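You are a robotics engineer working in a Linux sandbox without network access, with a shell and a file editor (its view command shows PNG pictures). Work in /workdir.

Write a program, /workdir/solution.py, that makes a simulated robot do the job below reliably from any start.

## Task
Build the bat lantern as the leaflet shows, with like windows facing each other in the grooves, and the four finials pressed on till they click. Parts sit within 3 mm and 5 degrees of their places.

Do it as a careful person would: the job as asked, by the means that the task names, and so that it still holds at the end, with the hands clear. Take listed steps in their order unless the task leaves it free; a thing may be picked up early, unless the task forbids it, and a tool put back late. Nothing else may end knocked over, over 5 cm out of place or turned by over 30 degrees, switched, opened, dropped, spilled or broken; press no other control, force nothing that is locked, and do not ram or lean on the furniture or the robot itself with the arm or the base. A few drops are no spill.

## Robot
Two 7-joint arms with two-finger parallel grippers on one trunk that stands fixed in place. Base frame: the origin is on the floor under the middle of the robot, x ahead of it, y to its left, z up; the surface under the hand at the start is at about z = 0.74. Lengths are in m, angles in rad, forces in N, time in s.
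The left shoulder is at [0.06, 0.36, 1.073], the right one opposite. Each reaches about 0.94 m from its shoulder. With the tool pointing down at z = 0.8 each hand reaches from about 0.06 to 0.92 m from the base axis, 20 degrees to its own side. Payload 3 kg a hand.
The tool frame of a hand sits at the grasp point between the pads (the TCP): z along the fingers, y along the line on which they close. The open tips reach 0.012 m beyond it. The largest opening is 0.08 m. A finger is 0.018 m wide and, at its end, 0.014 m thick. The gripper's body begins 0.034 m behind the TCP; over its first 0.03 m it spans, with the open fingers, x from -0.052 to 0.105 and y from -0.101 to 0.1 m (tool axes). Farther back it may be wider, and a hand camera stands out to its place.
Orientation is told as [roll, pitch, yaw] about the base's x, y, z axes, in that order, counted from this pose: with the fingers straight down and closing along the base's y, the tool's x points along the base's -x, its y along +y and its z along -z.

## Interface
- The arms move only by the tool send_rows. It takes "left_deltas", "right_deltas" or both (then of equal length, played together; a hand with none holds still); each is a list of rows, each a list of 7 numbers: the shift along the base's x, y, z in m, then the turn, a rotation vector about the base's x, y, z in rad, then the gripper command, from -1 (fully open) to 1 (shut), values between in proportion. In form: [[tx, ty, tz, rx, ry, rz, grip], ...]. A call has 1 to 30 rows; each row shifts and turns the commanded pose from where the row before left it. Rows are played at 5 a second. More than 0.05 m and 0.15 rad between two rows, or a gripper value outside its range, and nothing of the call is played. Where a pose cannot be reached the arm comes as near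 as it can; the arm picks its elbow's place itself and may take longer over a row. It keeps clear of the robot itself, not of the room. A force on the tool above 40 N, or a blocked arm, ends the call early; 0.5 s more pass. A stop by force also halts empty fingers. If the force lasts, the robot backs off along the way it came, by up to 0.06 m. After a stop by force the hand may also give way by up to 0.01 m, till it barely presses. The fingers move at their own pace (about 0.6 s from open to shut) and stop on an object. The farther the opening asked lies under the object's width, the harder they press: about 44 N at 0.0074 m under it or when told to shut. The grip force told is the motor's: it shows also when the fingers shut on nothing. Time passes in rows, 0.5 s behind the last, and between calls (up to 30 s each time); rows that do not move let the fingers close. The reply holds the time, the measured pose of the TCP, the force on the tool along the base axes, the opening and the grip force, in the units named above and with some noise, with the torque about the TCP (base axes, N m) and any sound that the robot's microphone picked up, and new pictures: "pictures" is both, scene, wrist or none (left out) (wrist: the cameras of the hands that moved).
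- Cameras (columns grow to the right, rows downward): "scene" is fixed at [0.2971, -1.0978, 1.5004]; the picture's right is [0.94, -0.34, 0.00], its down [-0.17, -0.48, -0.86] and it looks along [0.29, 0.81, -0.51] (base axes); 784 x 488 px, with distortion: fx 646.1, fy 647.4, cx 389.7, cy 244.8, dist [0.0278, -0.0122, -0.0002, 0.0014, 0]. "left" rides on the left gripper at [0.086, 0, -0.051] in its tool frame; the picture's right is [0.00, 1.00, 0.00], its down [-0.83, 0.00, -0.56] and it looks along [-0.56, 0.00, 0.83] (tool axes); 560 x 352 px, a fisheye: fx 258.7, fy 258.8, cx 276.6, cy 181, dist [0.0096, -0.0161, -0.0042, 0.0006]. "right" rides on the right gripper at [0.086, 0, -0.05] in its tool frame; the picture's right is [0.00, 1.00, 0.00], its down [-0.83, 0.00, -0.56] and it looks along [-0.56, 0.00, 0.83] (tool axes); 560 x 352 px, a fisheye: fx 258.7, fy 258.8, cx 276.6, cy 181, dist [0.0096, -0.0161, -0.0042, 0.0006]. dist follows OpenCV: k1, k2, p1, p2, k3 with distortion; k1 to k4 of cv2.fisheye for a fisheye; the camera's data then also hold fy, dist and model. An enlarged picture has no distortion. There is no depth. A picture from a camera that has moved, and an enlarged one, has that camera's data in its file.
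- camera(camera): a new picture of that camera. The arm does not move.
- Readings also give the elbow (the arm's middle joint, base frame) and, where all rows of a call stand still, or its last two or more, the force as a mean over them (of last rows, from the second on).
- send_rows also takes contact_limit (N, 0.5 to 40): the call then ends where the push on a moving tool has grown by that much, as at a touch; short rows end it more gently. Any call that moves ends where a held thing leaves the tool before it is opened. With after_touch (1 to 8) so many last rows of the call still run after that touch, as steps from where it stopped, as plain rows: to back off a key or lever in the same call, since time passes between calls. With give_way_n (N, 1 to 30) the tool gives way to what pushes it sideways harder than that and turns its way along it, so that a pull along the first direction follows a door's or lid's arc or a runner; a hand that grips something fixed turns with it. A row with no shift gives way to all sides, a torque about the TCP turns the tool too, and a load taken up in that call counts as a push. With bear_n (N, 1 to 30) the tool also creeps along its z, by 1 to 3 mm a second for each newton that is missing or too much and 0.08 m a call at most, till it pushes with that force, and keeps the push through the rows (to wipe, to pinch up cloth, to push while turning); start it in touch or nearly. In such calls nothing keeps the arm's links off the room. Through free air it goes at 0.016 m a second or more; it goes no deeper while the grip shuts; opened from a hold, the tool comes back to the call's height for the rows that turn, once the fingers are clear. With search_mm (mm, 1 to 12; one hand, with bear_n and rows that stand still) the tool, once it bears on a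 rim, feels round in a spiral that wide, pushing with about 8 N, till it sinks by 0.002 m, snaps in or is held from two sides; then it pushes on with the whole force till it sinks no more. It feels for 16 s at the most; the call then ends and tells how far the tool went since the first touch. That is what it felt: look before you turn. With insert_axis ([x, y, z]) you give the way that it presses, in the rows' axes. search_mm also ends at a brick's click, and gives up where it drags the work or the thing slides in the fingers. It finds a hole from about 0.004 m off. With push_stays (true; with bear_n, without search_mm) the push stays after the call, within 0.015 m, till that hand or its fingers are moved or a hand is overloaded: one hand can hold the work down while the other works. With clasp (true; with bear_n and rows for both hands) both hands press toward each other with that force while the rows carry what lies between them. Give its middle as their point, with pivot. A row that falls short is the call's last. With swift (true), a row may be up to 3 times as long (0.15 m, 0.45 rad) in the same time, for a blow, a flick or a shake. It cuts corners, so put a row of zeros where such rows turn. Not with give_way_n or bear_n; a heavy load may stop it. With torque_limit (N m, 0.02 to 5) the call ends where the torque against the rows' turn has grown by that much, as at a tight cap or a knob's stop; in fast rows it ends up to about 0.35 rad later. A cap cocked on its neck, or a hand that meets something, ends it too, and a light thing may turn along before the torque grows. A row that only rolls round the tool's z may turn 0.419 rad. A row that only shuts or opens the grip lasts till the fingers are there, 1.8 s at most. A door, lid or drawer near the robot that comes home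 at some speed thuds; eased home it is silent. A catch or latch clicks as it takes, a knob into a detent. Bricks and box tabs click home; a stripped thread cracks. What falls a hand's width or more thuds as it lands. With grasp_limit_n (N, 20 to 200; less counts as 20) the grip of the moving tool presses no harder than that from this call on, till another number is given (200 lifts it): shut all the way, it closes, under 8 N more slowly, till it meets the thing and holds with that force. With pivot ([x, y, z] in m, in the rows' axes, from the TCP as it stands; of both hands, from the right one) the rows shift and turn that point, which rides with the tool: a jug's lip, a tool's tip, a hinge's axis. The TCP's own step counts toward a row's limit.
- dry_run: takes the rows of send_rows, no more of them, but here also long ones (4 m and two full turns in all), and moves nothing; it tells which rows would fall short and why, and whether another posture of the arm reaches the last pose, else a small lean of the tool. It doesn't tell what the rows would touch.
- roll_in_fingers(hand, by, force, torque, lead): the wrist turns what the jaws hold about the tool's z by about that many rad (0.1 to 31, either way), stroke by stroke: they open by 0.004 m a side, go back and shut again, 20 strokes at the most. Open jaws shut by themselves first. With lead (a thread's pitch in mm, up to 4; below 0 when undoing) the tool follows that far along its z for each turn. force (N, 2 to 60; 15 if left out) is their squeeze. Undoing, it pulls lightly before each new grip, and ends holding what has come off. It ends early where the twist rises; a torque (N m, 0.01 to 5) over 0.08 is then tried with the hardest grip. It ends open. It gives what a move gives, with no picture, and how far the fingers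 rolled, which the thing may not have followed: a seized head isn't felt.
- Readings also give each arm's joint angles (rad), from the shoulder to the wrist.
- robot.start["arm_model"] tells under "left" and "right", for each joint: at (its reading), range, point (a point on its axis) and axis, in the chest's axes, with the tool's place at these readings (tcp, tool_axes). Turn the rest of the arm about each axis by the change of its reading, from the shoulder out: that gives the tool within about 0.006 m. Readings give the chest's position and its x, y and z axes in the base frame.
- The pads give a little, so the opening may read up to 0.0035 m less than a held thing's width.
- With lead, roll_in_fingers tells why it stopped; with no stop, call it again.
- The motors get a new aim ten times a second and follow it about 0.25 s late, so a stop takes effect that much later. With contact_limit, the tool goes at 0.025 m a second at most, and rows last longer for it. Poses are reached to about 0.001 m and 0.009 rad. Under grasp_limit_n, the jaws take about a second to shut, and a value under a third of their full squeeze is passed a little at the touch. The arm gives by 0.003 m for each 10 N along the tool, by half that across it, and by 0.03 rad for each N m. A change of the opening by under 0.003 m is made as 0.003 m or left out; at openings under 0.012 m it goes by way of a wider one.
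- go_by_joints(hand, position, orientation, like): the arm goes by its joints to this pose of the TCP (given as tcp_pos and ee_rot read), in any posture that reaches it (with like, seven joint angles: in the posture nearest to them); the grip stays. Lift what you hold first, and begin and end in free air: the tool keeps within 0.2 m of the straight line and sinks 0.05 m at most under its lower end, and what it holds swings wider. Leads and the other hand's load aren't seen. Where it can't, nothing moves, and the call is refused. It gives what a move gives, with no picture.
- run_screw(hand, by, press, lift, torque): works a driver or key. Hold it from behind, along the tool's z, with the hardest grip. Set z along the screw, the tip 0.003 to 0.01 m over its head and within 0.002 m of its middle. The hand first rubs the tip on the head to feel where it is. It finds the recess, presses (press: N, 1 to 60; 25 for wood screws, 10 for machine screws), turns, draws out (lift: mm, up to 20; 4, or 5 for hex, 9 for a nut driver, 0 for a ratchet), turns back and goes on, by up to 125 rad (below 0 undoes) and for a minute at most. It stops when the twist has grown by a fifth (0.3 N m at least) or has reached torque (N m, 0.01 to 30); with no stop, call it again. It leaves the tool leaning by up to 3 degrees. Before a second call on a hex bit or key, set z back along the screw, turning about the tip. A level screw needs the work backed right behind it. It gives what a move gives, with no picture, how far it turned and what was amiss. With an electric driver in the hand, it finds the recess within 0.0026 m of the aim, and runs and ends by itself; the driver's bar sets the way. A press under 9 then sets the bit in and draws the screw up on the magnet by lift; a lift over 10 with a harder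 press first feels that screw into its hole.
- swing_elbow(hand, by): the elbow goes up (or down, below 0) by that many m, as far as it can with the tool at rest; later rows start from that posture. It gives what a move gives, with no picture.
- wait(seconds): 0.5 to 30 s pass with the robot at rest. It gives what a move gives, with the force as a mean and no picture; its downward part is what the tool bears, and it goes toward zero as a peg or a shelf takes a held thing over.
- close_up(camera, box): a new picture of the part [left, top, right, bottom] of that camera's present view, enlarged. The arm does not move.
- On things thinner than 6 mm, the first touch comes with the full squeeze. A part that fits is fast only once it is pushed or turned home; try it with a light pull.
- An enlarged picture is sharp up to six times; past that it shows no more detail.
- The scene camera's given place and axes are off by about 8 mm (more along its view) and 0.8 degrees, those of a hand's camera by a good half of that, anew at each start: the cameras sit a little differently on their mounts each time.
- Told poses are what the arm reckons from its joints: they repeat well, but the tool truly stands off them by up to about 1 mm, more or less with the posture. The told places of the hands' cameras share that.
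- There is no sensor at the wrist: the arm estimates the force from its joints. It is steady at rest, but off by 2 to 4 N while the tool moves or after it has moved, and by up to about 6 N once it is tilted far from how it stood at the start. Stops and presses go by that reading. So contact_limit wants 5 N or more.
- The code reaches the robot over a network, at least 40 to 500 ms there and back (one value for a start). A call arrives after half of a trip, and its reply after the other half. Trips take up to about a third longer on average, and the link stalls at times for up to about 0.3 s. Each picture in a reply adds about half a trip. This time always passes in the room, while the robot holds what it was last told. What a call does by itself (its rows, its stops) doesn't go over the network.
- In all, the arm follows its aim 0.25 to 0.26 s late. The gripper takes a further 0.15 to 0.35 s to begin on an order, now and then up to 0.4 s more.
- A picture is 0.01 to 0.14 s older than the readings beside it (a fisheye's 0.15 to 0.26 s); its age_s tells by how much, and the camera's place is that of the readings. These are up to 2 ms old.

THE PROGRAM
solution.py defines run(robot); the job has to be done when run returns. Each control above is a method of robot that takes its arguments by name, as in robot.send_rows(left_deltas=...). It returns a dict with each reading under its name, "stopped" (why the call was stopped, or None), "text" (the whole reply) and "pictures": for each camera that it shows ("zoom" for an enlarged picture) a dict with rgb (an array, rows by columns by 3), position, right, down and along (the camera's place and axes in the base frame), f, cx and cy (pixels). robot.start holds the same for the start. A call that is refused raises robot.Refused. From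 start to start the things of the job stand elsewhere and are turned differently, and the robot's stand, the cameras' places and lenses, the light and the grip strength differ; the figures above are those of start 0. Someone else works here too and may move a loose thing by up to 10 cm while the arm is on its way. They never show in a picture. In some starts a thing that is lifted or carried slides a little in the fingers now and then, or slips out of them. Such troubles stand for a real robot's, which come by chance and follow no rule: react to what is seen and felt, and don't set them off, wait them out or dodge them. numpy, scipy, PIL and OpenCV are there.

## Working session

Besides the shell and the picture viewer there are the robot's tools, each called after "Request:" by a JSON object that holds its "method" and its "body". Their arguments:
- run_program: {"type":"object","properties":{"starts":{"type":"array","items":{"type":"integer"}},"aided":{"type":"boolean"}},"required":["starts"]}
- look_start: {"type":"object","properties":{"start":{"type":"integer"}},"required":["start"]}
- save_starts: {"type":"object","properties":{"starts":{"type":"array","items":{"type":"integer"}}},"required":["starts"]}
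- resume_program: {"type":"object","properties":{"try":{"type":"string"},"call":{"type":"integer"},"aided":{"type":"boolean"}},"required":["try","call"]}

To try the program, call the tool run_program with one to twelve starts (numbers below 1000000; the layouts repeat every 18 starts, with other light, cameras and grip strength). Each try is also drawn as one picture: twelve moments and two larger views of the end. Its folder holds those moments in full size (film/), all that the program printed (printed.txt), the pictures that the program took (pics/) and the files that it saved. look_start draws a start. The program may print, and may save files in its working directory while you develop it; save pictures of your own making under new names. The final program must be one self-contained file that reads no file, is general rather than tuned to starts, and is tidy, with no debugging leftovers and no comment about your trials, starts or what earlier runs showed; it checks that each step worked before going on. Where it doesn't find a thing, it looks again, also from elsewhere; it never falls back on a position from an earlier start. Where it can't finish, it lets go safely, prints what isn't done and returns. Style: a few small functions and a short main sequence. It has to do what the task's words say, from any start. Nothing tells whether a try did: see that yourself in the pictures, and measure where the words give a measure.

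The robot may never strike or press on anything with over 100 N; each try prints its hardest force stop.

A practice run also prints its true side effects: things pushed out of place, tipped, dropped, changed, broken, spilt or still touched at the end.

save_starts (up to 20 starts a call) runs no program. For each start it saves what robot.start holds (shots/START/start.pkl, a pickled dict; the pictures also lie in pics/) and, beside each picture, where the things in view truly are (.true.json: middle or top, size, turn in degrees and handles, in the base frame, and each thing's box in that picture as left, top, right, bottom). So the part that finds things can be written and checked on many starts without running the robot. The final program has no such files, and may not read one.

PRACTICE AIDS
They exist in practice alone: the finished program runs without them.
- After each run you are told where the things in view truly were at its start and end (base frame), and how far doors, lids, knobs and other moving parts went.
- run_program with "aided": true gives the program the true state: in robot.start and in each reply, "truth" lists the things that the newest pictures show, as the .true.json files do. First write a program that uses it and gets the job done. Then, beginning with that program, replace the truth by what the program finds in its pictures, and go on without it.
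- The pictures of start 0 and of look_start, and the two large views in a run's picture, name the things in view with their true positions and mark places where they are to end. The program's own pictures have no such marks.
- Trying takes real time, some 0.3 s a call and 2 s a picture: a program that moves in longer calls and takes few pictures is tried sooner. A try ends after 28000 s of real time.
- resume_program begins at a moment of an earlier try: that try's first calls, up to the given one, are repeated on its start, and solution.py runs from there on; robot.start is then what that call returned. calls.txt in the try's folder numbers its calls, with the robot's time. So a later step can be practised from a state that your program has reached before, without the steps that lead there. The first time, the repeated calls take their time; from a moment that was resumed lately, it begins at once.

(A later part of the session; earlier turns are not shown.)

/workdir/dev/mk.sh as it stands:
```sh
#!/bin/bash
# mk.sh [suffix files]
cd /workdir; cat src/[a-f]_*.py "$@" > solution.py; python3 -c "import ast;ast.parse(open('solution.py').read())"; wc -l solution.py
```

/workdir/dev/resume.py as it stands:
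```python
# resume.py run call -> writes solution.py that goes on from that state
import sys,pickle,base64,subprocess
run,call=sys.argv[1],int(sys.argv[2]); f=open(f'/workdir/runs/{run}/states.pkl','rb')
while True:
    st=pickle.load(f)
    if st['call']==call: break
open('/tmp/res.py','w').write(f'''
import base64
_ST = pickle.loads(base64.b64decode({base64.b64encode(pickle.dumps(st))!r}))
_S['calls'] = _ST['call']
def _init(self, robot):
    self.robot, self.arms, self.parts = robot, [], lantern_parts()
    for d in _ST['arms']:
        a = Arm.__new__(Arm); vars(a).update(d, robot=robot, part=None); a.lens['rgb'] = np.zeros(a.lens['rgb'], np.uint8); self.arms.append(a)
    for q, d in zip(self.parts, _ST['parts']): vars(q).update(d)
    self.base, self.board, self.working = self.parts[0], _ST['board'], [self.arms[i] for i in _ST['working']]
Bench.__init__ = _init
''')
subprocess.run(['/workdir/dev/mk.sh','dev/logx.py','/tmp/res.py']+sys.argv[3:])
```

```bash
cd /workdir; cut -c1-220 runs/023_start61/log.txt | head -90
```

```text
   0.0 advance =========== roof #15 try 2 call 564
   0.0 search ['roof']
1104.2    nof#1 LANTERN sh 0.89 (0.89/3196) moved [0.57, 0.13, 1.48] [0.0, -0.02, -0.01] at [654.4, -12.1, 747.6] rpy[-0.0, -0.0, 4.6] TRUTH d[0.4, -0.1, 1.6] yaw -85.0 tilt 0
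1104.2    rest1#2 ROOF sh 0.70 (0.83/524 0.54/430) moved [0.0, 0.0, 0.0] [0.0, 0.0, 0.0] at [654.9, -41.3, 860.5] rpy[0.1, 0.2, 9.0] TRUTH d[-1.0, -0.3, 0.0] yaw -171.0 tilt 0
1114.9    nof#3 ROOF sh 0.68 (0.65/523 0.75/525) moved [0.41, 0.02, 0.4] [0.13, -0.23, 0.23] at [655.3, -41.2, 860.9] rpy[0.2, -0.0, 9.3] TRUTH d[-0.7, -0.3, 0.4] yaw -171.0 tilt 0
1114.9   -> advance off 32.4
1114.9 advance =========== roof #15 try 3 call 577
1114.9   -> plan_for roof w13 right 9/0>4/0 seat cost 2.5 goal [654.0, -12.0, 854.0]
1121.2    nof#4 LANTERN sh 0.83 (0.82/2155) moved [-0.26, 0.04, 0.21] [-0.02, 0.02, 0.04] at [653.6, -12.1, 746.1] rpy[-0.0, 0.0, 4.7] TRUTH d[-0.4, -0.1, 0.1] yaw -85.0 tilt 0
1121.2    nof#5 LANTERN sh 0.94 (0.94/2973) moved [0.88, -0.21, 1.18] [0.0, -0.02, -0.04] at [654.5, -12.4, 747.3] rpy[-0.0, -0.0, 4.6] TRUTH d[0.5, -0.4, 1.3] yaw -85.0 tilt 0
1121.2    nof#6 ROOF sh 0.78 (0.82/511 0.73/433) moved [0.28, -0.16, -0.51] [-0.19, -0.06, -0.26] at [655.6, -41.4, 860.4] rpy[-0.0, -0.1, 9.0] TRUTH d[-0.5, -0.4, -0.1] yaw -171.0 tilt 0
1131.3       play r {'contact_limit': 7} err [-0.6, 0.47, 0.2] [-0.01, -0.46, -0.0] z 910.6 F [0.3, -0.7, 0.6] w 0.0229 
1135.2   -> pick w 0.0118
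1137.3    nof#7 LANTERN sh 0.88 (0.88/2060) moved [-0.06, -0.1, 0.3] [-0.05, 0.08, -0.02] at [653.5, -12.3, 746.2] rpy[-0.0, 0.1, 4.6] TRUTH d[-0.5, -0.2, 0.2] yaw -85.0 tilt 0
1137.3    nof#8 LANTERN sh 0.93 (0.93/2941) moved [0.95, -0.13, 1.27] [0.01, -0.03, -0.03] at [654.5, -12.4, 747.4] rpy[-0.0, 0.1, 4.6] TRUTH d[0.5, -0.4, 1.4] yaw -85.0 tilt 0
1137.3    nof#9 ROOF sh 0.73 (0.80/353 0.65/392) moved [-0.91, -0.22, 0.25] [-0.35, 0.41, -0.1] at [652.3, -12.2, 885.2] rpy[-0.2, 0.7, 4.9] TRUTH d[-0.4, -0.0, 0.7] yaw -175.0 tilt 1
1137.3    nof#10 FRAME sh 0.96 (0.96/423 0.95/587) moved [0.2, 0.07, -0.01] [0.05, -0.19, 0.03] at [653.8, -12.1, 857.2] rpy[-0.1, -0.1, 4.8] TRUTH d[-0.2, -0.1, 0.2] yaw -85.0 tilt 0
1137.3   -> aim goal [654.0, -12.1, 854.2] rpy[0.0, 0.0, 4.7] hold [0.4, -0.1, 50.0] rpy[179.7, -0.4, -179.9]
1148.7       play r {'contact_limit': 7} err [0.2, 0.2, 7.15] [-0.1, -0.18, -0.11] z 904.9 F [0.9, -0.9, -0.1] w 0.0118 stopped in row 15 toucha
1148.7   -> push_in True off [0.51, 0.34, 0.7] [-0.03, 0.15, 0.04]
1151.7    nof#11 LANTERN sh 0.87 (0.87/2004) moved [-0.02, 0.2, 0.09] [-0.04, 0.03, 0.03] at [653.5, -12.1, 746.0] rpy[-0.0, 0.0, 4.7] TRUTH d[-0.5, -0.0, -0.0] yaw -85.0 tilt 0
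1151.7    nof#12 LANTERN sh 0.95 (0.95/2850) moved [1.19, -0.66, 1.15] [0.01, -0.02, -0.03] at [654.7, -12.7, 747.1] rpy[-0.0, 0.0, 4.6] TRUTH d[0.7, -0.7, 1.1] yaw -85.0 tilt 0
1151.7    nof#13 ROOF sh 0.87 (0.89/521 0.83/339) moved [0.74, 0.33, 0.11] [-0.11, -0.19, 0.03] at [654.5, -11.8, 854.3] rpy[-0.1, -0.2, 4.8] TRUTH d[-0.5, 0.3, 0.8] yaw -175.0 tilt 0
1151.7   -> advance SEATED
1158.5 PRINT The lantern is built.
1158.5 END real 40 s cpu 12
```

```bash
cd /workdir; cat src/d_arm.py src/e_plan.py
```

```text
# ---------------------------------------------------------------- the arms

FINGER = Shape([block(9, 7, -6, 12, 0, 7), np.r_[rectangle(9, 7, -6, 0, 9), rectangle(11, 10, -34, 0, 17)]], spacing=3)
CAMERA_PROFILE = ((85, -45), (106, -64), (84, -80), (30, -90), (30, -70))
PALM = Shape([np.r_[rectangle(24, 100, -34), block(32, 100, -100, -50)], block(13, 18, -77, -43, -39),
              np.array([(x, y, z) for x, z in CAMERA_PROFILE for y in (-22, 22)]), lathed((-260, 48), (-100, 48))],
             spacing=4)
PAD_EDGES = (([(7.2, 42, 11.2), (7.2, 50.7, 11.2), (8.6, 49.9, -5.2)], X),
             ([(7.6, 48.6, -5.5), (-8.6, 48.6, -5.5), (-8.6, 42, -5.5)], -Z))
OPEN_PADS = Shape([], [(np.array(line) * (1, side, 1), normal) for line, normal in PAD_EDGES for side in (1, -1)], 0.3)
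WIDEST = 0.08
WATCHPOST = np.array([0.395, 0.316])  # over which point the left hand waits while the right one works


class Trouble(Exception):
    """A step did not go as it should."""


class Setback(Trouble):
    """A trouble that may be met only a few times before the job is given up."""


def fingers(tool, opening):
    return [(FINGER, tool @ spin(Z, side) @ pose(Y * opening / 2)) for side in (0, 180)]


def hand(tool, opening):
    return fingers(tool, opening) + [(PALM, tool)]


class Arm:
    """One arm with its gripper and camera. While it holds a part, part.place is tool @ hold."""

    def __init__(self, robot, side):
        self.robot, self.side, self.sign = robot, side, 1 if side == "left" else -1
        self.grip, self.part, self.hold, self.width = -1.0, None, None, 0
        self.mount, self.mat, self.snapped = np.eye(4), None, False
        self.read(robot.start)
        model = robot.start["arm_model"][side]
        self.axes, self.pivots = unit(np.array(model["axis"])), np.add(model["point"], robot.start["chest position"])
        self.first_joints, self.first_tool = self.joints, self.tool
        self.limits = np.array(model["range"]) + (0.12, -0.12)
        self.limits[[3, 5], 0] = 0.65, 0.25
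        self.lens = robot.start["pictures"][side]
        self.eye = inv(self.tool) @ View(self.lens).told

    def read(self, reply):
        turn = Rotation.from_euler("xyz", reply[f"{self.side}_ee_rot"]).as_rotvec()
        self.tool = pose(reply[f"{self.side}_tcp_pos"], turn) @ DOWN
        self.joints, self.opening = np.array(reply[f"{self.side}_joint angles"]), reply[f"{self.side}_opening"]

    def forward(self, joints):
        """The tool's pose at these joint angles, and each joint's axis and pivot."""
        motion, axes, pivots = np.eye(4), [], []
        for axis, pivot, angle in zip(self.axes, self.pivots, joints - self.first_joints):
            axes.append(motion[:3, :3] @ axis)
            pivots.append(moved(motion, pivot))
            turn = pose(turn=axis * angle)
            turn[:3, 3] = pivot - turn[:3, :3] @ pivot
            motion = motion @ turn
        return motion @ self.first_tool, np.array(axes), np.array(pivots)

    def posture(self, goal):
        """Joint angles that reach a pose well inside their ranges, elbow up and clear of the other hand; else None."""
        joints = np.array([0, 0.2, 0, 1.9, 0, 0.9, 0])
        joints[6] = step_between(self.forward(joints)[0], goal)[3:] @ self.axes[6]
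        for _ in range(25):
            tool, axes, pivots = self.forward(joints)
            error = step_between(tool, goal)
            if norm(error) < 1e-3:
                joints[6] = (joints[6] - self.limits[6, 0]) % (2 * np.pi) + self.limits[6, 0]
                within = ((joints > self.limits[:, 0]) & (joints < self.limits[:, 1])).all()
                return joints if within and norm(pivots[4, :2] - WATCHPOST * (1, -self.sign)) > 0.18 else None
            slopes = np.c_[np.cross(axes, tool[:3, 3] - pivots), axes].T * (1, 1, 0, 1, 1, 1, 1)
            change = slopes.T @ np.linalg.solve(slopes @ slopes.T + 1e-4 * np.eye(6), error)
            joints += change / max(1, 2.5 * norm(change))
        return None

    def load(self, tool):
        return [(self.part.shape, tool @ self.hold)] if self.part else []

    def solids(self, tool):
        return hand(tool, self.opening) + self.load(tool)

    def play(self, waypoints, stride=0.04, rests=1, **options):
        """Moves straight through the poses. Gives the last reply."""
        rows = []
        for start, goal in zip([self.tool, *waypoints], waypoints):
            step = step_between(start, goal)
            count = int(max(norm(step[:3]) / stride, norm(step[3:]) / 0.14) + 0.99) or 1
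            rows += [[*(step / count).tolist(), self.grip]] * count
        rows += [[0.0] * 6 + [self.grip]] * rests
        for first in range(0, len(rows), 30):
            reply = self.robot.send_rows(**{f"{self.side}_deltas": rows[first:first + 30]}, **options)
            self.read(reply)
            self.snapped |= "snap" in reply["text"].partition("heard")[2]
            if self.part and self.opening < self.width / 2:
                part, self.part = self.part, None
                part.last_seen = self.tool @ self.hold
                raise Trouble(f"the {part.kind.name} slipped out of the fingers")
            if reply["stopped"]:
                break
        return reply

    def set_opening(self, opening):
        self.grip = float(1 - 2 * min(opening, WIDEST) / WIDEST)
        self.play([])

    def feel(self, goal):
        """Creeps down to a pose, and eases off if it touches something on the way."""
        if self.play([goal], MM, contact_limit=7)["stopped"]:
            self.play([raised(self.tool, 0.6 * MM)])

    def bear(self, force, **options):
        """Pushes straight down with a force."""
        self.play([], rests=8, bear_n=force, insert_axis=[0, 0, -1], **options)

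    def settle(self, goal, tip, tolerance):
        """Comes down to a pose again and again, till a point of the tool is sideways where it should be."""
        for _ in range(4):
            if self.play([raised(goal, 3 * MM), goal], 4 * MM, contact_limit=10)["stopped"]:
                return False
            if norm((moved(self.tool, tip) - moved(goal, tip))[:2]) < tolerance:
                break
        return True

    def travel(self, goal, things):
        """Goes up, across at the least height that clears the things, and down to the goal."""
        joints = self.posture(goal)
        if joints is None:
            raise Trouble(f"the {self.side} arm cannot reach that far")
        count = int(max(norm(goal[:3, 3] - self.tool[:3, 3]) / 0.04, abs(joints - self.joints).max() / 0.12)) + 1
        path = np.array([self.forward(between)[0] for between in np.linspace(self.joints, joints, count + 1)])
        path[0], path[-1] = self.tool, goal
        path[:, :3, 3] = np.linspace(self.tool[:3, 3], goal[:3, 3], count + 1)
        for height in np.arange(path[:, 2, 3].min(), 1.1, 0.02):
            path[:, 2, 3] = path[:, 2, 3].clip(height)
            if count == 1 or all(gap(self.solids(tool), things) > 0.015 for tool in path):
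                break
        stopped = self.play([*path[int(path[0, 2, 3] == self.tool[2, 3]):], goal])["stopped"]
        if stopped or norm(step_between(self.tool, goal) * np.repeat([10, 1], 3)) > 0.06:
            raise Setback(f"the {self.side} arm did not arrive: {stopped or 'it fell short'}")

    def viewpoint(self, target, distance, heading, slant):
        """The tool pose from which the camera sees a target: slanted from above, more so if that is out of reach."""
        tools = [spin(Z, heading * self.sign) @ spin(Y, 34 - slant - more) @ DOWN for more in (0, 12, 24)]
        tools = [pose(target - moved(tool @ self.eye, Z * distance)) @ tool for tool in tools]
        return next((tool for tool in tools if self.posture(tool) is not None), None)

    def look(self, points=None):
        """The camera's whole view, or a close-up of the points."""
        if points is None:
            picture = self.robot.camera(camera=self.side)["pictures"][self.side]
        else:
            size = np.array(self.lens["rgb"].shape[1::-1])
            pixels = lens_pixels(self.lens, moved(inv(self.tool @ self.eye @ self.mount), points)).clip(0, size)
            half = np.clip(np.ptp(pixels, axis=0).max() / 2 + 20, 47, size[1] / 2)
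            middle = ((pixels.min(0) + pixels.max(0)) / 2).clip(half, size - half)
            box = np.r_[middle - half, middle + half].round().astype(int).tolist()
            picture = self.robot.close_up(camera=self.side, box=box)["pictures"]["zoom"]
        view = View(picture, self.mount)
        self.tool = view.told @ inv(self.eye)
        view.screens = fingers(self.tool, self.opening)
        return view

    def pad_sights(self):
        """The corners of the open pads, and where close-ups show them, as (view, points, pixels)."""
        self.set_opening(WIDEST)
        corners = OPEN_PADS.corners
        views = [self.look(moved(self.tool, corners[corners[:, 1] * side > 0])) for side in (-1, 1)]
        for view in views:
            view.screens = []
        rough = [fit(OPEN_PADS, self.tool, views, (5, 5, 5, 0.5, 0.5, 0.5))[0] for _ in range(6)]
        found, share = best_fit(fit(OPEN_PADS, guess, views, (1, 1, 1, 0.5, 0.5, 0.5)) for guess in rough)
        return [(view, moved(self.tool, corners), view.pixels(moved(found, corners))) for view in views if share > 0.7]

    def calibrate(self, base, things):
        """Finds how the camera sits on the hand, from its own pads and the base. Gives the base's pose."""
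        pads = self.pad_sights()
        sights, top = [], rectangle(56, 56, 16)[:4] * MM

        def misfit(x):
            mount, corners = pose(x[:3], x[3:6]), moved(base @ pose(x[6:9], Z * x[9]), top)
            errors = [x[:10] / (0.005, 0.005, 0.005, 0.01, 0.01, 0.01, 0.05, 0.05, 0.001, 0.1), x[10:] / 0.0004]
            errors += [(view.pixels(points, view.told @ mount) - pixels) / 3 for view, points, pixels in pads]
            errors += [(view.pixels(corners + slack, view.told @ mount) - pixels) / 0.3
                       for (view, pixels), slack in zip(sights, x[10:].reshape(-1, 3))]
            return np.concatenate([error.ravel() for error in errors])

        x = least_squares(misfit, np.zeros(19), x_scale=MM).x
        for angle in ((0.33, 0, 40), (0.26, -80, 25), (0.22, 20, 25)):
            self.mount, guess = pose(x[:3], x[3:6]), base @ pose(x[6:9], Z * x[9])
            if (tool := self.viewpoint(moved(guess, top).mean(0), *angle)) is None:
                continue
            self.travel(tool, things)
            view = self.look(moved(guess, top))
            found, share = fit(BASE, guess, [view], (6, 6, 3, 0.7, 0.7, 2))
            if share > 0.5:
                sights.append((view, view.pixels(moved(found, top))))
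                x = least_squares(misfit, x, x_scale=MM).x
        if len(sights) < 2:
            raise Trouble("the base is not where it was seen")
        self.mount = pose(x[:3], x[3:6])
        return base @ pose(x[6:9], Z * x[9])


# ---------------------------------------------------------------- planning

Plan = namedtuple("Plan", "cost arm turn grip goal seats")
SLACK = 10 * MM  # how much wider than a part the fingers open
CELL = 15 * MM  # the step in which ways across the table are searched
MAKESHIFT = 8  # grips that cost this much serve only to set a part aside


def by_edges(grip):
    """Whether a grip spans a whole window or roof."""
    return grip.width > 0.06


def early_release(grip):
    """A window held by its edges is let go this far above its seat, before the fingers meet the pins."""
    return 0.122 - grip.site[2, 3] if by_edges(grip) else 0


def grasp(place, shape, grip, leeway=0):
    """The tool pose for a grip, raised till the fingertips clear what the part rests on; None if too high."""
    pad = (8, 3, 12.6) if by_edges(grip) else (6.8, 3, 10.4)
    site = place @ grip.site
    tool = site @ pose(-3.5 * MM * Z)
    tips = lowest(fingers(tool, grip.width + SLACK))
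    tool = raised(tool, max(0, lowest([(shape, place)]) + grip.clearance - tips))
    return tool if (abs(moved(inv(tool), site[:3, 3])) < np.array(pad) * MM + leeway).all() else None


def awkwardness(arm, tools):
    """A first guess at how hard tool poses are for an arm: leaning, twisted or far away."""
    heading = np.arctan2(-tools[..., 1, 0], -tools[..., 0, 0]) + arm.sign * 30 * DEG
    reach = norm(tools[..., :2, 3] - 0.2 * tools[..., :2, 2] - arm.pivots[0, :2], axis=-1)
    return (tilt(tools) / 25) ** 2 + 0.2 * (1 - np.cos(heading)) + (reach / 0.8) ** 6 + 30 * tools[..., 2, 1] ** 2


def crowding(arm, tool, opening, things, floor, lift):
    """How tight it is to bring the hand straight down to a pose; infinite where it can't be done."""
    room = lowest([(PALM, tool)]) - floor - 2 * MM
    for height in (0, 0.015, 0.03, 0.06, 0.1):
        room = gap(hand(raised(tool, height), opening), things, min(room, 0.015)) if room > MM else 0
    postures = [arm.posture(raised(tool, height)) for height in (0, lift) if room > MM]
    if not postures or any(joints is None for joints in postures):
        return np.inf
    wrist = arm.forward(postures[0])[2][4:5]
    clear = all(shape.distance(moved(inv(place), wrist))[0] > 0.075 for shape, place in things)
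    strain = postures[0][4] ** 2 / 4 + 30 * max(0, 1.1 - min(joints[3] for joints in postures)) ** 2
    return 5 * MM / room + strain if clear and wrist[0, 2] > floor + 0.08 else np.inf


def grasps(part):
    """Each (grip, turn of the part, tool pose) that takes a part from above."""
    for grip, yaw in product(part.kind.grips, range(0, 360, 360 // part.kind.turns)):
        tool = grasp(part.place @ spin(Z, yaw), part.shape, grip)
        if tool is not None and tool[2, 2] < -0.6 and abs(tool[2, 1]) < 0.45:
            yield grip, spin(Z, yaw), tool


def grasp_options(arms, part, places, costs, seats):
    """Each grasp that has not been tried twice, with the tool's poses at the goals and a first guess at the costs."""
    steepest = np.where(seats, -0.93 if part.shape is FINIAL else -0.24, -0.6)
    for grip, turn, tool in grasps(part):
        puts = places @ inv(part.place @ turn) @ tool
        allowed = (puts[:, 2, 2] < steepest) & (abs(puts[:, 2, 1]) < 0.3) & ~(seats & (grip.cost >= MAKESHIFT))
        repeats = sum(norm(tool - earlier) < 0.1 for earlier in part.grasps)
        for arm in arms if allowed.any() and repeats < 2 else []:
            guesses = np.where(allowed, costs + awkwardness(arm, puts), np.inf) + awkwardness(arm, tool)
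            yield guesses + grip.cost + 3 * repeats, arm, turn, grip, tool, puts


def best_plan(arms, part, goals, things, floor):
    """The easiest way to take a part to one of the goals, given as (pose, cost, whether it is the seat)."""
    places, costs, seats = (np.array(column) for column in zip(*goals))
    sorts = [np.flatnonzero(costs // 5 == level) for level in np.unique(costs // 5)]
    options = sorted(grasp_options(arms, part, places, costs, seats), key=lambda option: option[0].min())
    best, itself = Plan(np.inf, *[None] * 5), [(part.shape, part.place)]
    for guesses, arm, turn, grip, tool, puts in options:
        if guesses.min() + 0.7 >= best.cost:
            break
        opening = min(grip.width + SLACK, WIDEST)
        taking = crowding(arm, tool, opening, things + itself, lowest(itself), 0.055)
        for index in np.concatenate([sort[np.argsort(guesses[sort])[:12]] for sort in sorts]):
            if guesses[index] + taking + 0.35 < best.cost:
                early = early_release(grip) * seats[index]
                lift = part.kind.depth * seats[index] + 0.025 - early
                putting = crowding(arm, raised(puts[index], early), opening, things, floor(places[index, :3, 3]), lift)
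                if guesses[index] + taking + putting < best.cost:
                    best = Plan(guesses[index] + taking + putting, arm, turn, grip, places[index], seats[index])
    return best if best.arm else None


def pokes(arms, points, leans):
    """Each (arm, tool pose) that sets the shut fingers down on one of the (point, cost), the easiest first."""
    ways = [(arm, pose(point) @ spin(Z, heading) @ spin(Y, lean) @ DOWN @ at(8 * np.sign(lean), 5, -12), cost)
            for arm, (point, cost), heading, lean in product(arms, points, range(0, 360, 30), leans)]
    return [way[:2] for way in sorted(ways, key=lambda way: awkwardness(*way[:2]) + 5 * way[2])]


def points_behind(part, heading, floor):
    """From where a fingertip can sweep into a part: on the floor, over the holders or near the part's top."""
    cloud = moved(part.place, part.shape.cloud)
    top = cloud[:, 2].max()
    heights = {floor - 2 * MM, floor + 13.5 * MM, max(top - 8 * MM, floor + 13.5 * MM)}
    for height, aside in product([height for height in heights if height < top - 3 * MM], (0, -0.3, 0.3, -0.6, 0.6)):
        above = moved(spin(Z, -heading), cloud[cloud[:, 2] > height + MM] * (1, 1, 0))
        line = above.mean(0) + aside * np.ptp(above[:, 1]) / 2 * Y - np.outer(np.arange(0.1, 0, -0.002), X)
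        yield moved(spin(Z, heading), line[np.argmax(KDTree(above).query(line)[0] < 0.022)]) + height * Z, abs(aside)


def points_on(part, heading, floor):
    """Where a fingertip can press on a part to draw it along, which it follows only in part."""
    for aside in (0, -0.55, 0.55):
        inner = moved(part.place, part.shape.middle + aside * part.shape.half * Z)
        line = inner + np.outer(np.arange(0.06, -0.001, -0.0005), Z)
        for point in line[part.shape.distance(moved(inv(part.place), line)) < 0][:1]:
            yield point - 3 * MM * Z, abs(aside)


def way_out(arms, part, things, floor, free):
    """The shortest chain of free shifts that takes a part to where it can be grasped or will topple; else None."""
    ways = [(arm, tool, min(grip.width + SLACK, WIDEST)) for grip, _, tool in grasps(part) for arm in arms]
    steps = sorted(product((-1, 0, 1), (-1, 0, 1), [0]), key=norm)
    paths, reached = [np.zeros((1, 3))], {(0, 0, 0)}
    for path in paths:
        motion = pose(path[-1] * CELL)
        takeable = (crowding(arm, motion @ tool, opening, things, floor, 0.055) < 2 for arm, tool, opening in ways)
        if len(path) > 2 and (any(takeable) if ways else gap([(part.shape, motion @ part.place)], things) > 0.02):
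            return path * CELL
        for cell in path[-1] + steps if len(path) < 22 else []:
            if tuple(cell) not in reached and free(cell * CELL):
                paths.append(np.r_[path, [cell]])
            reached.add(tuple(cell))
    return None


def sweeps(arms, part, things, floor):
    """Lists of (heading, shift), the best first: toward a way out, then toward more room."""
    cloud = moved(part.place, part.shape.cloud)
    foot = cloud[cloud[:, 2] < cloud[:, 2].min() + 4 * MM] + 2.5 * MM * Z

    def room(shift):
        return gap([(part.shape, pose(shift) @ part.place)], things, 0.05)

    def free(shift):
        """The part can ride up on low things, but its foot can't."""
        stumbles = (shape.distance(moved(inv(place), foot + shift)).min() < -MM for shape, place in things)
        return room(shift + 18 * MM * Z) > -MM and not any(stumbles)

    shifts = [(heading, shift) for heading in range(0, 360, 15)
              for shift in takewhile(free, np.outer(np.arange(1, 10) * CELL, moved(spin(Z, heading), X)))]
    if (path := way_out(arms, part, things, floor, free)) is not None:
        yield ranked(shifts, lambda shift: (CELL * np.arange(len(path)) - 2 * norm(path - shift, axis=1)).max() - CELL)
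    yield ranked(shifts, lambda shift: 0.02 + room(shift) - abs(norm(shift) - 0.05) / 10)


def ranked(shifts, gain):
    """The (heading, shift) that gain something, the best first."""
    gains = np.array([gain(shift) for _, shift in shifts])
    return [shifts[index] for index in np.argsort(-gains) if gains[index] > 0]


def best_sweep(arms, part, things, floor):
    """How the shut fingers can move a part toward the open, as (arm, first tool pose, shift); else None."""
    @cache
    def starts(points, heading):
        ways = pokes(arms, list(points(part, heading, floor)), range(-45, 46, 15))
        ways = (way for way in ways if gap(hand(raised(way[1], 9 * MM), 0), [(part.shape, part.place)]) > 0)
        ways = (way for way in ways if all(norm((way[1] - earlier)[:3, 3]) > 0.01 for earlier in part.grasps))
        return list(islice((way for way in ways if crowding(*way, 0, things, floor, 0.04) < 6), 80))

    for shifts in sweeps(arms, part, things, floor):
        for points, (heading, shift) in product((points_behind, points_on), shifts):
            shift = shift + CELL * unit(shift)
            for arm, tool in starts(points, heading * (points is points_behind)):
                stations = (pose(shift * share) @ tool for share in (1, 0.5, 0.25, 0.75))
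                if all(crowding(arm, station, 0, things, floor, 0.04) < 6 for station in stations):
                    return arm, tool, shift
    return None
```

```bash
cd /workdir; sed -n 1,330p src/f_job.py
```

```text
# ---------------------------------------------------------------- the table

LOOKOUTS = [((-0.03, 0.17), 0.38, 0, 22), ((0.05, 0.12), 0.33, -70, 25), ((0.1, 0.08), 0.3, 0, 10),
            ((-0.18, 0.15), 0.36, 0, 5), ((0, 0.38), 0.34, 0, 25), ((0.08, 0.25), 0.3, 50, 25)]
SURE = 0.55  # the share of its edges that must show for a thing to count as seen
TURN, MOST_TRIES = 7, 40  # steps with one part before another of its kind is taken up, and before giving up


class Bench:
    """What is known of the things on the table, and the looking that keeps it true."""

    def __init__(self, robot):
        self.robot, self.arms = robot, [Arm(robot, side) for side in ("left", "right")]
        self.parts = lantern_parts()
        self.base, self.board, self.working = self.parts[0], None, list(self.arms)

    def things(self, *left_out):
        fixed = [] if self.board is None else [(BOARD, self.board), (BACKDROP, self.board)]
        known = [part for part in self.parts if part.place is not None and part not in left_out]
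        return fixed + [(part.shape, part.place) for part in known]

    def lantern(self):
        return [part for part in self.parts if part.seated]

    def over_base(self, point):
        return self.base.seated and abs(moved(inv(self.base.place), point)[:2]).max() < BASE.half[0]

    def floor(self, point):
        """The height of the base, the mat or the table under a point."""
        if self.board is None:
            return TABLE_MIDDLE[2]
        x, y, _ = moved(inv(self.board), point) / MM
        return self.board[2, 3] + (16 if self.over_base(point) else 0 if x > -140 and abs(y) < 360 else -6) * MM

    def seat_of(self, part):
        """Where a part belongs, going by where the parts that bear it really stand."""
        planned = np.array([point for _, point in part.supports]) * MM
        found = np.array([moved(bearer.place @ inv(bearer.seat), np.multiply(point, MM))
                          for bearer, point in part.supports])
        yaw = np.angle(np.vdot(*[(points - points.mean(0)) @ (1, 1j, 0) for points in (planned, found)]))
        return pose(found.mean(0), Z * yaw) @ pose(-planned.mean(0)) @ part.seat

    def in_seat(self, part):
        """A part that has missed its seat stands at least 6 mm too high, or further aside than that."""
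        if part.place is None or not all(bearer.seated for bearer, _ in part.supports):
            return False
        off = offsets(part.shape, part.place, self.seat_of(part))
        return off[:, 2].max() < 3.5 * MM and norm(off, axis=1).max() < 7 * MM

    def use(self, arm):
        """Takes any other arm aside, to where its camera watches the work."""
        for other in self.working:
            if other is not arm:
                other.travel(other.viewpoint(TABLE_MIDDLE + 0.12 * Z, 0.56, -50, 66), self.things())
        self.working = [arm] if arm else []

    def lookouts(self, near=None):
        """Takes the hands to one lookout after another, first to some that face a given point."""
        middle = TABLE_MIDDLE if self.board is None else self.board[:3, 3]
        arms = sorted(self.arms, key=lambda arm: arm not in self.working)
        sights = [] if near is None else [(arm, near, (0.3, heading, 22)) for arm in arms for heading in (0, -80)]
        sights += [(arm, middle + (x, y * arm.sign, 0), angle) for (x, y), *angle in LOOKOUTS for arm in arms]
        for arm, target, angle in sights:
            tool = arm.viewpoint(target, *angle)
            if tool is not None and gap(hand(tool, 0), self.things()) > 0.02:
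                self.use(arm)
                arm.set_opening(0)
                arm.travel(tool, self.things())
                view = arm.look()
                arm.mat = mat_tint(view, middle[2]) if arm.mat is None else arm.mat
                yield arm, view

    def fit_lantern(self, view, guess, near, far, held=()):
        """The base's pose by a picture of all that is seated, or None if that does not show."""
        whole = joined([(part.shape, inv(self.base.place) @ part.place) for part in self.lantern()])
        place, share = fit_near_or_far(whole, guess, [view], near, far, self.things(*self.lantern()) + list(held))
        return place if share > SURE else None

    def follow_lantern(self, view, spread, held=()):
        """Sets the lantern's place by a picture, if it shows there within some mm of where it was."""
        level = at(*self.base.place[:2, 3] / MM, self.board[2, 3] / MM, yaw_of(self.base.place))
        near, far = ((wide, wide, 0.3, 0.1, 0.1, wide / 2) for wide in (spread, 4 * spread))
        place = self.fit_lantern(view, level, near, far, held)
        motion = np.eye(4) if place is None else place @ inv(self.base.place)
        for part in self.lantern():
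            part.place = motion @ part.place
        return place is not None

    def side_views(self, arm, points):
        """A close-up by the arm that watches, set right by where the lantern shows in it; none if it does not."""
        other = next(other for other in self.arms if other is not arm)
        view = other.look(np.concatenate([points] + [part.corners() for part in self.lantern()]))
        view.screens += hand(arm.tool, arm.opening)
        near, far = (1.5, 1.5, 1.5, 0.05, 0.05, 0.2), (3, 3, 3, 0.05, 0.05, 0.3)
        place = self.fit_lantern(view, self.base.place, near, far, arm.load(arm.tool))
        if place is None:
            return []
        view.camera = self.base.place @ inv(place) @ view.camera
        return [view]

    def lantern_views(self, arm, points):
        """Close-ups of the lantern and the points by both arms. Follows the lantern, if it has moved."""
        view = arm.look(np.concatenate([points] + [part.corners() for part in self.lantern()]))
        shows = self.follow_lantern(view, 2, arm.load(arm.tool))
        sides = self.side_views(arm, points)
        if not shows and not sides:
            any(self.follow_lantern(wide, 13) for _, wide in self.lookouts())
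            raise Trouble("the lantern has moved")
        return [view] + sides

    def refit(self, part, views, near, far, held=()):
        """Sets a part's pose by pictures, if it shows in them."""
        place, share = fit_part(part.shape, part.place, views, near, far, self.things(part) + list(held))
        if share > SURE:
            free = not part.seated and not self.over_base(place[:3, 3])
            part.place = grounded(part.shape, place, views[0], self.floor(place[:3, 3])) if free else place
        return share > SURE

    def recognise(self, arm, kind, guesses):
        """The pose of a part of this kind that a close look shows near one of the guesses, or None."""
        shape, things = kind.shape, self.things()
        around = np.concatenate([moved(guess, shape.corners) for guess in guesses])
        views = [arm.look(around)] + (self.side_views(arm, around) if self.base.seated else [])
        place, share = best_guess(shape, guesses, views, things)
        inside = moved(place, 0.75 * shape.cloud + 0.25 * shape.middle)
        shown = coloured(views[0], kind, inside[None], arm.mat)[0] & views[0].sees(inside, things)
        taken = any(other.distance(moved(inv(there) @ place, [shape.middle]))[0] < 0 for other, there in things)
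        sure = share > SURE + 0.1 and shown.mean() > 0.25 and not taken
        return grounded(shape, place, views[0], self.floor(moved(place, shape.middle))) if sure else None

    def sunk(self, part):
        """Where a part would stop if it sank straight down from where it was last seen."""
        place, floor = part.last_seen, self.floor(part.middle())
        while lowest([(part.shape, place)]) > floor + MM and gap([(part.shape, place)], self.things()) > -MM:
            place = raised(place, -MM)
        return place

    def guesses(self, arm, view, part):
        """Batches of poses that are worth a close look for a missing part."""
        lost = part.last_seen is not None
        if lost and view.sees(moved(place := self.sunk(part), part.shape.corners), []).all():
            yield [place]
        low = [other for other in self.parts if other.shape in (BASE, FRAME) and part.shape is not FRAME]
        for spot in colour_spots(view, part.kind, self.things(*low), TABLE_MIDDLE[2] + 0.008, arm.mat)[:7]:
            for tumbled in (False, True)[:1 + lost]:
                yield list(rests_at(view, part.kind, spot, self.floor(spot), tumbled))

    def search(self, parts, near=None):
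        """Finds parts by their colour and shape, from as many lookouts as it takes."""
        for arm, view in self.lookouts(near):
            for kind in KINDS.values():
                missing = [part for part in parts if part.kind is kind and part.place is None]
                for guesses in self.guesses(arm, view, missing[0]) if missing else []:
                    next(part for part in missing if part.place is None).place = self.recognise(arm, kind, guesses)
                    if missing[-1].place is not None:
                        break
            if all(part.place is not None for part in parts):
                return
        raise Setback("not found: " + ", ".join(part.kind.name for part in parts if part.place is None))

    def find_again(self, part):
        """Searches for a lost part, then measures from two sides how it lies."""
        self.search([part], None if part.last_seen is None else moved(self.sunk(part), part.shape.middle))
        views = [arm.look(part.corners()) for arm, _ in islice(self.lookouts(part.middle()), 2)]
        near, far = (2, 2, 2, 3, 3, 3), (5, 5, 8, 8, 8, 5)
        if not self.refit(part, views, near, far) and not all(self.refit(part, [view], near, far) for view in views):
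            part.place = None
            raise Trouble(f"what was found is not the {part.kind.name}")

    def find_board(self, guess):
        """The pose of the mat with its holders."""
        views = [view for _, view in islice(self.lookouts(), 2)]
        others = [thing for thing in self.things() if thing[0] is not BOARD]
        spreads = [(wide, wide, 0.3, 0.05, 0.05, wide / 5) for wide in (5, 20, 50, 50, 50)]
        return best_fit(fit(BOARD, guess, views, spread, others) for spread in spreads)[0]

    def follow_board(self):
        """Looks whether the mat has slid, and with it all that is on it."""
        board = self.find_board(self.board)
        if apart(BOARD, board, self.board) > 4 * MM:
            for part in self.parts:
                if part.place is not None and self.floor(part.middle()) >= self.board[2, 3]:
                    part.place = board @ inv(self.board) @ part.place
            self.board = board

    def survey(self):
        """Finds the base, sets up the cameras on it, then finds the holders and the loose parts."""
        self.base.place = None
        self.use(None)
        self.search([self.base])
        base = at(*self.base.place[:2, 3] / MM, TABLE_MIDDLE[2] / MM, (yaw_of(self.base.place) + 45) % 90 - 45)
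        for arm in self.arms:
            self.use(arm)
            base = arm.calibrate(base, self.things())
        self.base.place = base
        self.board, self.base.seated = self.find_board(base), True
        for part in self.parts:
            if part.holder is not None:
                part.place = self.board @ part.holder
        for shapes in ((CANDLE, ROOF), (FINIAL,)):
            with suppress(Trouble):
                self.search([part for part in self.parts if part.shape in shapes])


# ---------------------------------------------------------------- choosing

SELF_RIGHTING = {CANDLE: (-15, 0, 15), FINIAL: (-15, 0, 15), ROOF: range(-60, 61, 15), POST: (0,), FRAME: (0,)}


def free_spots(bench, near, things):
    """Three roomy spots, away from the lantern, that both arms reach."""
    spots = moved(bench.board, np.array(list(product((-190, *range(-100, 131, 30)), range(-320, 321, 40), [0]))) * MM)
    spots[:, 2] = [bench.floor(spot) for spot in spots]
    room = np.min([shape.distance(moved(inv(place), spots + 0.01 * Z)) for shape, place in things], axis=0)
    merit = np.minimum(room, 0.07) + np.minimum(norm(spots - bench.base.place[:3, 3], axis=1), 0.18)
    merit -= np.max([norm(spots - arm.pivots[0], axis=1) for arm in bench.arms], axis=0) / 8
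    merit -= norm(spots - near, axis=1) / 30
    for _ in range(3):
        spot = spots[merit.argmax()]
        merit -= norm(spots - spot, axis=1) < 0.1
        yield spot


def spare_places(bench, part, things):
    """Goals on free spots: standing, lying (best with the top away from the robot), or a window about to lie down."""
    lying = [spin(Z, heading) @ rest @ spin(Z, roll)
             for rest, heading, roll in product(part.kind.rests[1:], range(0, 360, 90), (0, 180))]
    attitudes = [(attitude, 20 if attitude[0, 2] > 0.5 else 23) for attitude in lying]
    attitudes += [(spin(Z, yaw) @ spin(Y, lean), abs(lean) / 15 + (12 if tilt(part.place) < 30 else 5))
                  for yaw in range(0, 360, 30) for lean in SELF_RIGHTING.get(part.shape, ())]
    attitudes += [(spin(Z, yaw) @ spin(X, 14) @ spin(Y, roll), 30)
                  for yaw in range(0, 360, 90) for roll in range(0, 360, 45) if part.shape in WINDOWS]
    goals = []
    for spot in free_spots(bench, part.middle(), things):
        visits = sum(norm(tool[:3, 3] - spot) < 0.06 for tool in part.grasps)
        goals += [(resting(part.shape, attitude, spot), cost + 3 * visits, False) for attitude, cost in attitudes]
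    return goals


def plan_for(bench, part, seat, things):
    """The easiest way to take a part to its seat, if that is wanted, or to a free spot."""
    yaws = range(0, 360, max(30, 360 // part.kind.turns)) if seat else ()
    seats = [(bench.seat_of(part) @ spin(Z, yaw), 0, True) for yaw in yaws]
    return best_plan(bench.arms, part, seats + spare_places(bench, part, things), things, bench.floor)


def shut_in_later(bench, part):
    """Whether a finial lies where it is easier to take now than once the lantern stands."""
    if part.shape is not FINIAL or part.place is None or tilt(part.place) < 30 or part.tries > 2:
        return False
    walls = [other for other in bench.parts if other.shape not in (FINIAL, ROOF)]
    built = [(wall.shape, bench.base.place @ wall.seat) for wall in walls]
    later = plan_for(bench, part, False, bench.things(part, *walls) + built)
    if later and later.cost < 25:
        return False
    now = plan_for(bench, part, False, bench.things(part))
    return now is not None and (later is None or now.cost < later.cost - 2)


def in_the_way(bench, part):
    """A loose neighbour that keeps the hands off a part, and the plan to set it aside; else None."""
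    loose = [other for other in bench.parts if other is not part and not other.seated and other.place is not None]
    loose.sort(key=lambda other: norm(other.middle() - part.middle()))
    for count, other in enumerate(loose[:6], 1):
        if plan_for(bench, part, False, bench.things(part, *loose[:count])):
            plan = plan_for(bench, other, False, bench.things(other))
            return plan and (other, plan)
    return None


def next_part(bench):
    """The part to work on and whether its turn to be seated has come; (None, False) when all are seated."""
    waiting = [part for part in bench.parts if not part.seated]
    alike = [part for part in waiting if part.kind is waiting[0].kind]
    due = min(alike, key=lambda part: part.tries // TURN, default=None)
    lost = (part for part in waiting if part.place is None and part.last_seen is not None and part.tries < 10)
    early = (part for part in waiting if due.shape not in (BASE, FINIAL, ROOF) and shut_in_later(bench, part))
    part = next(chain(lost, early), due)
    return part, part is due


# ---------------------------------------------------------------- handling

def pick(bench, part, plan):
    """Hovers over a part, looks whether it is still there, and lifts it."""
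    arm, grip, expected = plan.arm, plan.grip, part.place
    bench.use(arm)
    arm.set_opening(grip.width + SLACK)
    arm.travel(raised(grasp(part.place @ plan.turn, part.shape, grip), 0.055), bench.things())
    if bench.over_base(part.middle()):
        views = bench.lantern_views(arm, part.corners())
    else:
        views = [arm.look(part.corners())]
        views += bench.side_views(arm, part.corners()) if part.shape in WINDOWS else []
    if not bench.refit(part, views, (3, 3, 0.8, 2, 2, 4), (5, 5, 0.8, 3, 3, 8)):
        part.lose()
        raise Trouble(f"the {part.kind.name} is not where it was seen")
    tool = grasp(part.place @ plan.turn, part.shape, grip, MM)
    part.grasps.append(arm.tool if tool is None else tool)
    if tool is None or apart(part.shape, part.place, expected) > 6 * MM:
        raise Trouble(f"the {part.kind.name} has moved")
    if arm.settle(raised(tool, 8 * MM), np.zeros(3), 0.8 * MM):
        arm.feel(raised(tool, -4 * MM * by_edges(grip)))
    hold = inv(tool) @ part.place @ plan.turn
    hold[:3, 3] += moved(inv(arm.tool), tool[:3, 3]) * (1, 0, 1)
    part.lose()
    if arm.tool[2, 3] > tool[2, 3] + (8 if by_edges(grip) else 3) * MM:
        raise Trouble(f"the fingers met something beside the {part.kind.name}")
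    arm.set_opening(0)
    arm.play([])
    if not grip.width / 2 < arm.opening < grip.width + 1.5 * MM:
        raise Trouble(f"the {part.kind.name} is not between the fingers")
    arm.part, arm.width, arm.hold, arm.snapped = part, arm.opening, hold, False
    arm.play([raised(arm.tool, 0.02)], 5 * MM)


def check_hold(bench, arm, views):
    """Sees how the part sits in the fingers now."""
    far = (5, 0.7, 5, 3, 8, 10) if arm.part.shape is ROOF else (5, 0.7, 5, 1, 8, 1)
    place, _ = fit_near_or_far(arm.part.shape, arm.tool @ arm.hold, views, (1.2, 0.4, 1.2, 0.7, 1.5, 0.7), far,
                               bench.things(), arm.tool)
    arm.hold = inv(arm.tool) @ place


def aim(bench, arm, turn):
    """Hovers over the seat, looks at the part and at what will bear it. Gives the part's goal."""
    part = arm.part
    bearers = list(dict.fromkeys(bearer for bearer, _ in part.supports if bearer is not bench.base))
```

```bash
cd /workdir; sed -n 330,520p src/f_job.py
```

```text
    bearers = list(dict.fromkeys(bearer for bearer, _ in part.supports if bearer is not bench.base))
    arm.travel(raised(bench.seat_of(part), part.kind.depth + 0.025) @ turn @ inv(arm.hold), bench.things())
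    views = bench.lantern_views(arm, moved(arm.tool @ arm.hold, part.shape.corners))
    check_hold(bench, arm, views)
    for bearer in bearers:
        shows = bench.refit(bearer, views, (0.7, 0.7, 0.4, 0.7, 0.7, 1.5), (1.5, 1.5, 1, 2, 2, 2), arm.load(arm.tool))
        if not shows and part.shape in WINDOWS:
            bearer.lose()
            raise Trouble("a post has left its socket")
    return bench.seat_of(part) @ turn


def lower(arm, goal, force):
    """Lowers the held part till it bears with a force. Tells how high over its goal it stops."""
    way = (arm.tool @ arm.hold)[2, 3] - goal[2, 3] + (4 + 0.35 * force) * MM
    arm.play([raised(arm.tool, -way)], MM, contact_limit=force)
    return (arm.tool @ arm.hold)[2, 3] - goal[2, 3]


def push_in(arm, goal):
    """Lowers the held part straight into its seat, feeling for the way in if it lands on the rim."""
    shape, depth = arm.part.shape, arm.part.kind.depth
    if not arm.settle(raised(goal @ inv(arm.hold), depth + 2.5 * MM), arm.hold[:3, 3], 0.4 * MM):
        return False
    left = lower(arm, goal, 7)
    if left > depth - 2.5 * MM and shape is not FRAME:
        arm.bear(10, search_mm=3)
        left = lower(arm, goal, 7)
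    if left > depth - 2.5 * MM:
        return False
    if shape is FINIAL:
        arm.bear(24)
        return True
    return left < 2 * MM or lower(arm, goal, 12) < 2.5 * MM


def slide_in(arm, goal, early, attempt):
    """Tips the held window toward the arm, puts one corner into its groove, then the other, and slides it down."""
    aside, toward = (0, 0.5, -0.5)[attempt % 3], np.sign(moved(inv(goal), arm.pivots[0])[0])
    rim = raised(goal, arm.part.kind.depth)
    tools = [rim @ at(toward * x, aside, z) @ spin(Y, toward * roll) @ inv(arm.hold) for x, z, roll in
             ((-1.5, 4.4, 4), (-1.5, -0.8, 4), (1.2, -0.8, 4), (1.2, -6, 4), (0, -12, 0))]
    if not arm.settle(tools[0], arm.hold[:3, 3], 0.5 * MM) or arm.play(tools[1:], MM, contact_limit=7)["stopped"]:
        return False
    tool = raised(goal @ inv(arm.hold), early)
    arm.play([raised(tool, 5 * MM)], 4 * MM, contact_limit=10)
    if arm.tool[2, 3] < tool[2, 3] + 8 * MM:
        arm.play([raised(tool, 0 if early else -3 * MM)], MM, contact_limit=8)
    return arm.tool[2, 3] < tool[2, 3] + 5 * MM


def let_go(bench, arm, expected, near, far):
    """Opens the fingers, rises and looks where the part has come to rest."""
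    part, arm.part = arm.part, None
    part.place, part.snapped = expected, arm.snapped
    arm.set_opening(arm.width + SLACK)
    arm.play([raised(arm.tool, 0.02), raised(arm.tool, 0.05)], 0.01)
    views = bench.lantern_views(arm, part.corners()) if bench.over_base(part.middle()) else [arm.look(part.corners())]
    if not bench.refit(part, views, near, far) and not part.snapped:
        part.lose()
        raise Trouble(f"the {part.kind.name} did not stay where it was put")


def insert(bench, arm, plan):
    """Sets the held part into its seat, aiming anew each time that it does not go in."""
    part = arm.part
    turn, early = inv(bench.seat_of(part)) @ plan.goal, early_release(plan.grip)
    for attempt in range(6):
        goal = aim(bench, arm, turn)
        if slide_in(arm, goal, early, attempt) if part.shape in WINDOWS else push_in(arm, goal):
            return let_go(bench, arm, goal @ inv(turn), (1, 1, 1, 1, 1, 2), (2, 2, 4 + early / MM / 3, 3, 3, 3))
        arm.play([raised(arm.tool, goal[2, 3] + part.kind.depth + 0.025 - (arm.tool @ arm.hold)[2, 3])], 5 * MM)
    raise Trouble(f"the {part.kind.name} does not go in")


def put_aside(bench, arm, goal):
    """Sets the held part down on a free spot."""
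    shape = arm.part.shape
    arm.travel(raised(goal, 0.03) @ inv(arm.hold), bench.things())
    held = moved(arm.tool @ arm.hold, shape.corners)
    check_hold(bench, arm, [arm.look(held)] + bench.side_views(arm, held))
    tool, floor = goal @ inv(arm.hold), lowest([(shape, goal)])
    tool = raised(tool, floor - lowest(hand(tool, arm.width + SLACK) + arm.load(tool)))
    arm.play([raised(tool, 6 * MM)], 0.01)
    arm.feel(raised(tool, -5 * MM))
    rest = pose(goal[:3, 3], np.cross(goal[:3, 2], Z) * (tilt(goal) < 30)) @ pose(-goal[:3, 3]) @ goal
    let_go(bench, arm, raised(rest, floor - lowest([(shape, rest)])), (3, 3, 0.5, 1, 1, 5), (6, 6, 0.5, 1, 1, 10))


def poke(bench, arm, tool, further):
    """Lowers the shut fingers to a pose and further, or till they touch something."""
    bench.use(arm)
    arm.set_opening(0)
    arm.travel(raised(tool, 0.04), bench.things())
    arm.settle(raised(tool, 8 * MM), np.zeros(3), 0.8 * MM)
    arm.feel(raised(tool, -further))


def press(bench, finial):
    """Presses a finial that sits on its pin down with a fingertip, listening for its click."""
    others = bench.things(finial)
    for arm, tool in pokes(bench.arms, [(moved(finial.place, 19 * MM * Z), 0)], [0]):
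        if crowding(arm, tool, 0, others, bench.board[2, 3], 0.04) < 5:
            arm.snapped = False
            poke(bench, arm, tool, 0)
            arm.bear(30)
            arm.play([raised(arm.tool, 0.05)], 0.01)
            finial.snapped = arm.snapped
            break
    if not finial.snapped:
        raise Trouble("the finial has not clicked")


def sweep(bench, part):
    """Sweeps a part that cannot be grasped where it lies into the open, with a fingertip."""
    floor = bench.floor(part.middle())
    way = best_sweep(bench.arms, part, bench.things(part), floor)
    if way is None:
        part.lose()
        raise Trouble(f"there is no way to get at the {part.kind.name}")
    arm, tool, shift = way
    on_top = gap(fingers(tool, 0), [(part.shape, part.place)]) < 0
    part.grasps.append(tool)
    poke(bench, arm, tool, 4 * MM * (on_top or lowest(fingers(tool, 0)) < floor))
    part.place = pose(shift) @ part.place
    part.lose()
    tool = raised(tool, arm.tool[2, 3] - tool[2, 3] - 1.6 * MM * on_top)
    for _ in range(4):
        if not arm.play([pose(shift) @ tool], 4 * MM, contact_limit=5.5)["stopped"]:
            break
    arm.play([pose(-5 * MM * unit(shift)) @ arm.tool, raised(arm.tool, 0.05)], 0.01)
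    bench.follow_board()


def carry(bench, part, plan):
    pick(bench, part, plan)
    insert(bench, plan.arm, plan) if plan.seats else put_aside(bench, plan.arm, plan.goal)


def advance(bench, part, due):
    """Takes the next step with a part: finds it, presses it home, moves it, lets its like go first, or frees it."""
    if part is bench.base:
        return bench.survey()
    if part.place is None:
        bench.find_again(part)
    elif part.shape is FINIAL and bench.in_seat(part):
        press(bench, part)
    elif plan := plan_for(bench, part, due, bench.things(part)):
        carry(bench, part, plan)
    elif part.tries < TURN and not any(map(bench.over_base, part.corners())):
        part.tries = TURN
    elif obstacle := in_the_way(bench, part):
        carry(bench, *obstacle)
    else:
        sweep(bench, part)
    if part.snapped if part.shape is FINIAL else bench.in_seat(part):
        part.place, part.seated = bench.seat_of(part), True


def recover(bench):
    """Sets down whatever is held, and lifts the hands clear."""
    for arm in [arm for arm in bench.arms if arm.part or arm in bench.working]:
        with suppress(Trouble, bench.robot.Refused):
            if arm.part:
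                held = arm.tool @ arm.hold
                bench.use(arm)
                spot = next(free_spots(bench, held[:3, 3], bench.things()))
                put_aside(bench, arm, resting(arm.part.shape, held, spot))
        if arm.part:
            arm.part.last_seen, arm.part = arm.tool @ arm.hold, None
        arm.set_opening(arm.opening + SLACK)
        arm.play([raised(arm.tool, max(0, 0.96 - arm.tool[2, 3]))], 0.01)


def run(robot):
    bench = Bench(robot)
    part, due = next_part(bench)
    while part and part.tries < MOST_TRIES:
        part.tries += 1
        try:
            advance(bench, part, due)
        except (Trouble, robot.Refused) as trouble:
            print(trouble)
            part.tries += TURN * isinstance(trouble, Setback)
            recover(bench)
        part, due = next_part(bench)
    bench.use(None)
    missing = [part.kind.name for part in bench.parts if not part.seated]
    print("Not done: " + ", ".join(missing) if missing else "The lantern is built.")
```

```bash
cd /workdir; python3 dev/resume.py 020_start61 948
```

```text
1588 solution.py
```

Request:
{"method": "resume_program", "body": {"try": "020_start61", "call": 948, "aided": true}}

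```text
start 61: the program ran to its end; ended at 2188 s after 217 calls; force stops 1, the hardest at 40 N; side effects: none; picture: runs/024_start61/film.png
truly, at the start (base frame, m): lantern base middle [0.654, -0.01, 0.754], turned -87.0 degrees; pillar candle middle [0.651, 0.101, 0.775], turned -6.0 degrees; grooved post middle [0.633, 0.224, 0.804], turned -87.0 degrees; bat window middle [0.702, -0.158, 0.791], turned -87.0 degrees; grooved post middle [0.636, 0.154, 0.804], turned -87.0 degrees; bat window middle [0.772, -0.154, 0.791], turned -87.0 degrees; grooved post middle [0.708, 0.228, 0.804], turned -87.0 degrees; star window middle [0.707, -0.268, 0.791], turned -87.0 degrees; grooved post middle [0.711, 0.158, 0.804], turned -87.0 degrees; star window middle [0.775, -0.264, 0.791], turned -87.0 degrees; top frame middle [0.601, -0.163, 0.758], turned -87.0 degrees; lantern roof middle [0.671, -0.374, 0.771], turned -126.0 degrees; finial middle [0.687, 0.272, 0.753], turned 72.0 degrees; finial middle [0.735, 0.085, 0.753], turned -1.0 degrees; finial middle [0.672, 0.324, 0.753], turned -45.0 degrees; finial middle [0.764, 0.309, 0.753], turned 13.0 degrees
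truly, at the end (base frame, m): lantern base middle [0.653, -0.006, 0.754], turned -85.0 degrees; grooved post middle [0.617, -0.049, 0.811], turned -85.0 degrees; bat window middle [0.694, -0.002, 0.807], turned -85.0 degrees; grooved post middle [0.697, -0.042, 0.811], turned -85.0 degrees; bat window middle [0.613, -0.009, 0.807], turned -86.0 degrees; grooved post middle [0.61, 0.03, 0.811], turned -85.0 degrees; star window middle [0.65, 0.034, 0.807], turned -175.0 degrees; grooved post middle [0.69, 0.037, 0.811], turned -175.0 degrees; star window middle [0.656, -0.045, 0.807], turned -175.0 degrees; top frame middle [0.653, -0.006, 0.857], turned -85.0 degrees; lantern roof middle [0.653, -0.005, 0.879], turned 5.0 degrees; finial middle [0.69, 0.037, 0.871], turned 19.0 degrees; finial middle [0.697, -0.042, 0.871], turned 21.0 degrees; finial middle [0.61, 0.03, 0.871], turned -164.0 degrees; finial middle [0.617, -0.049, 0.871], turned 74.0 degrees
the roof did not stay where it was put
The lantern is built.
```

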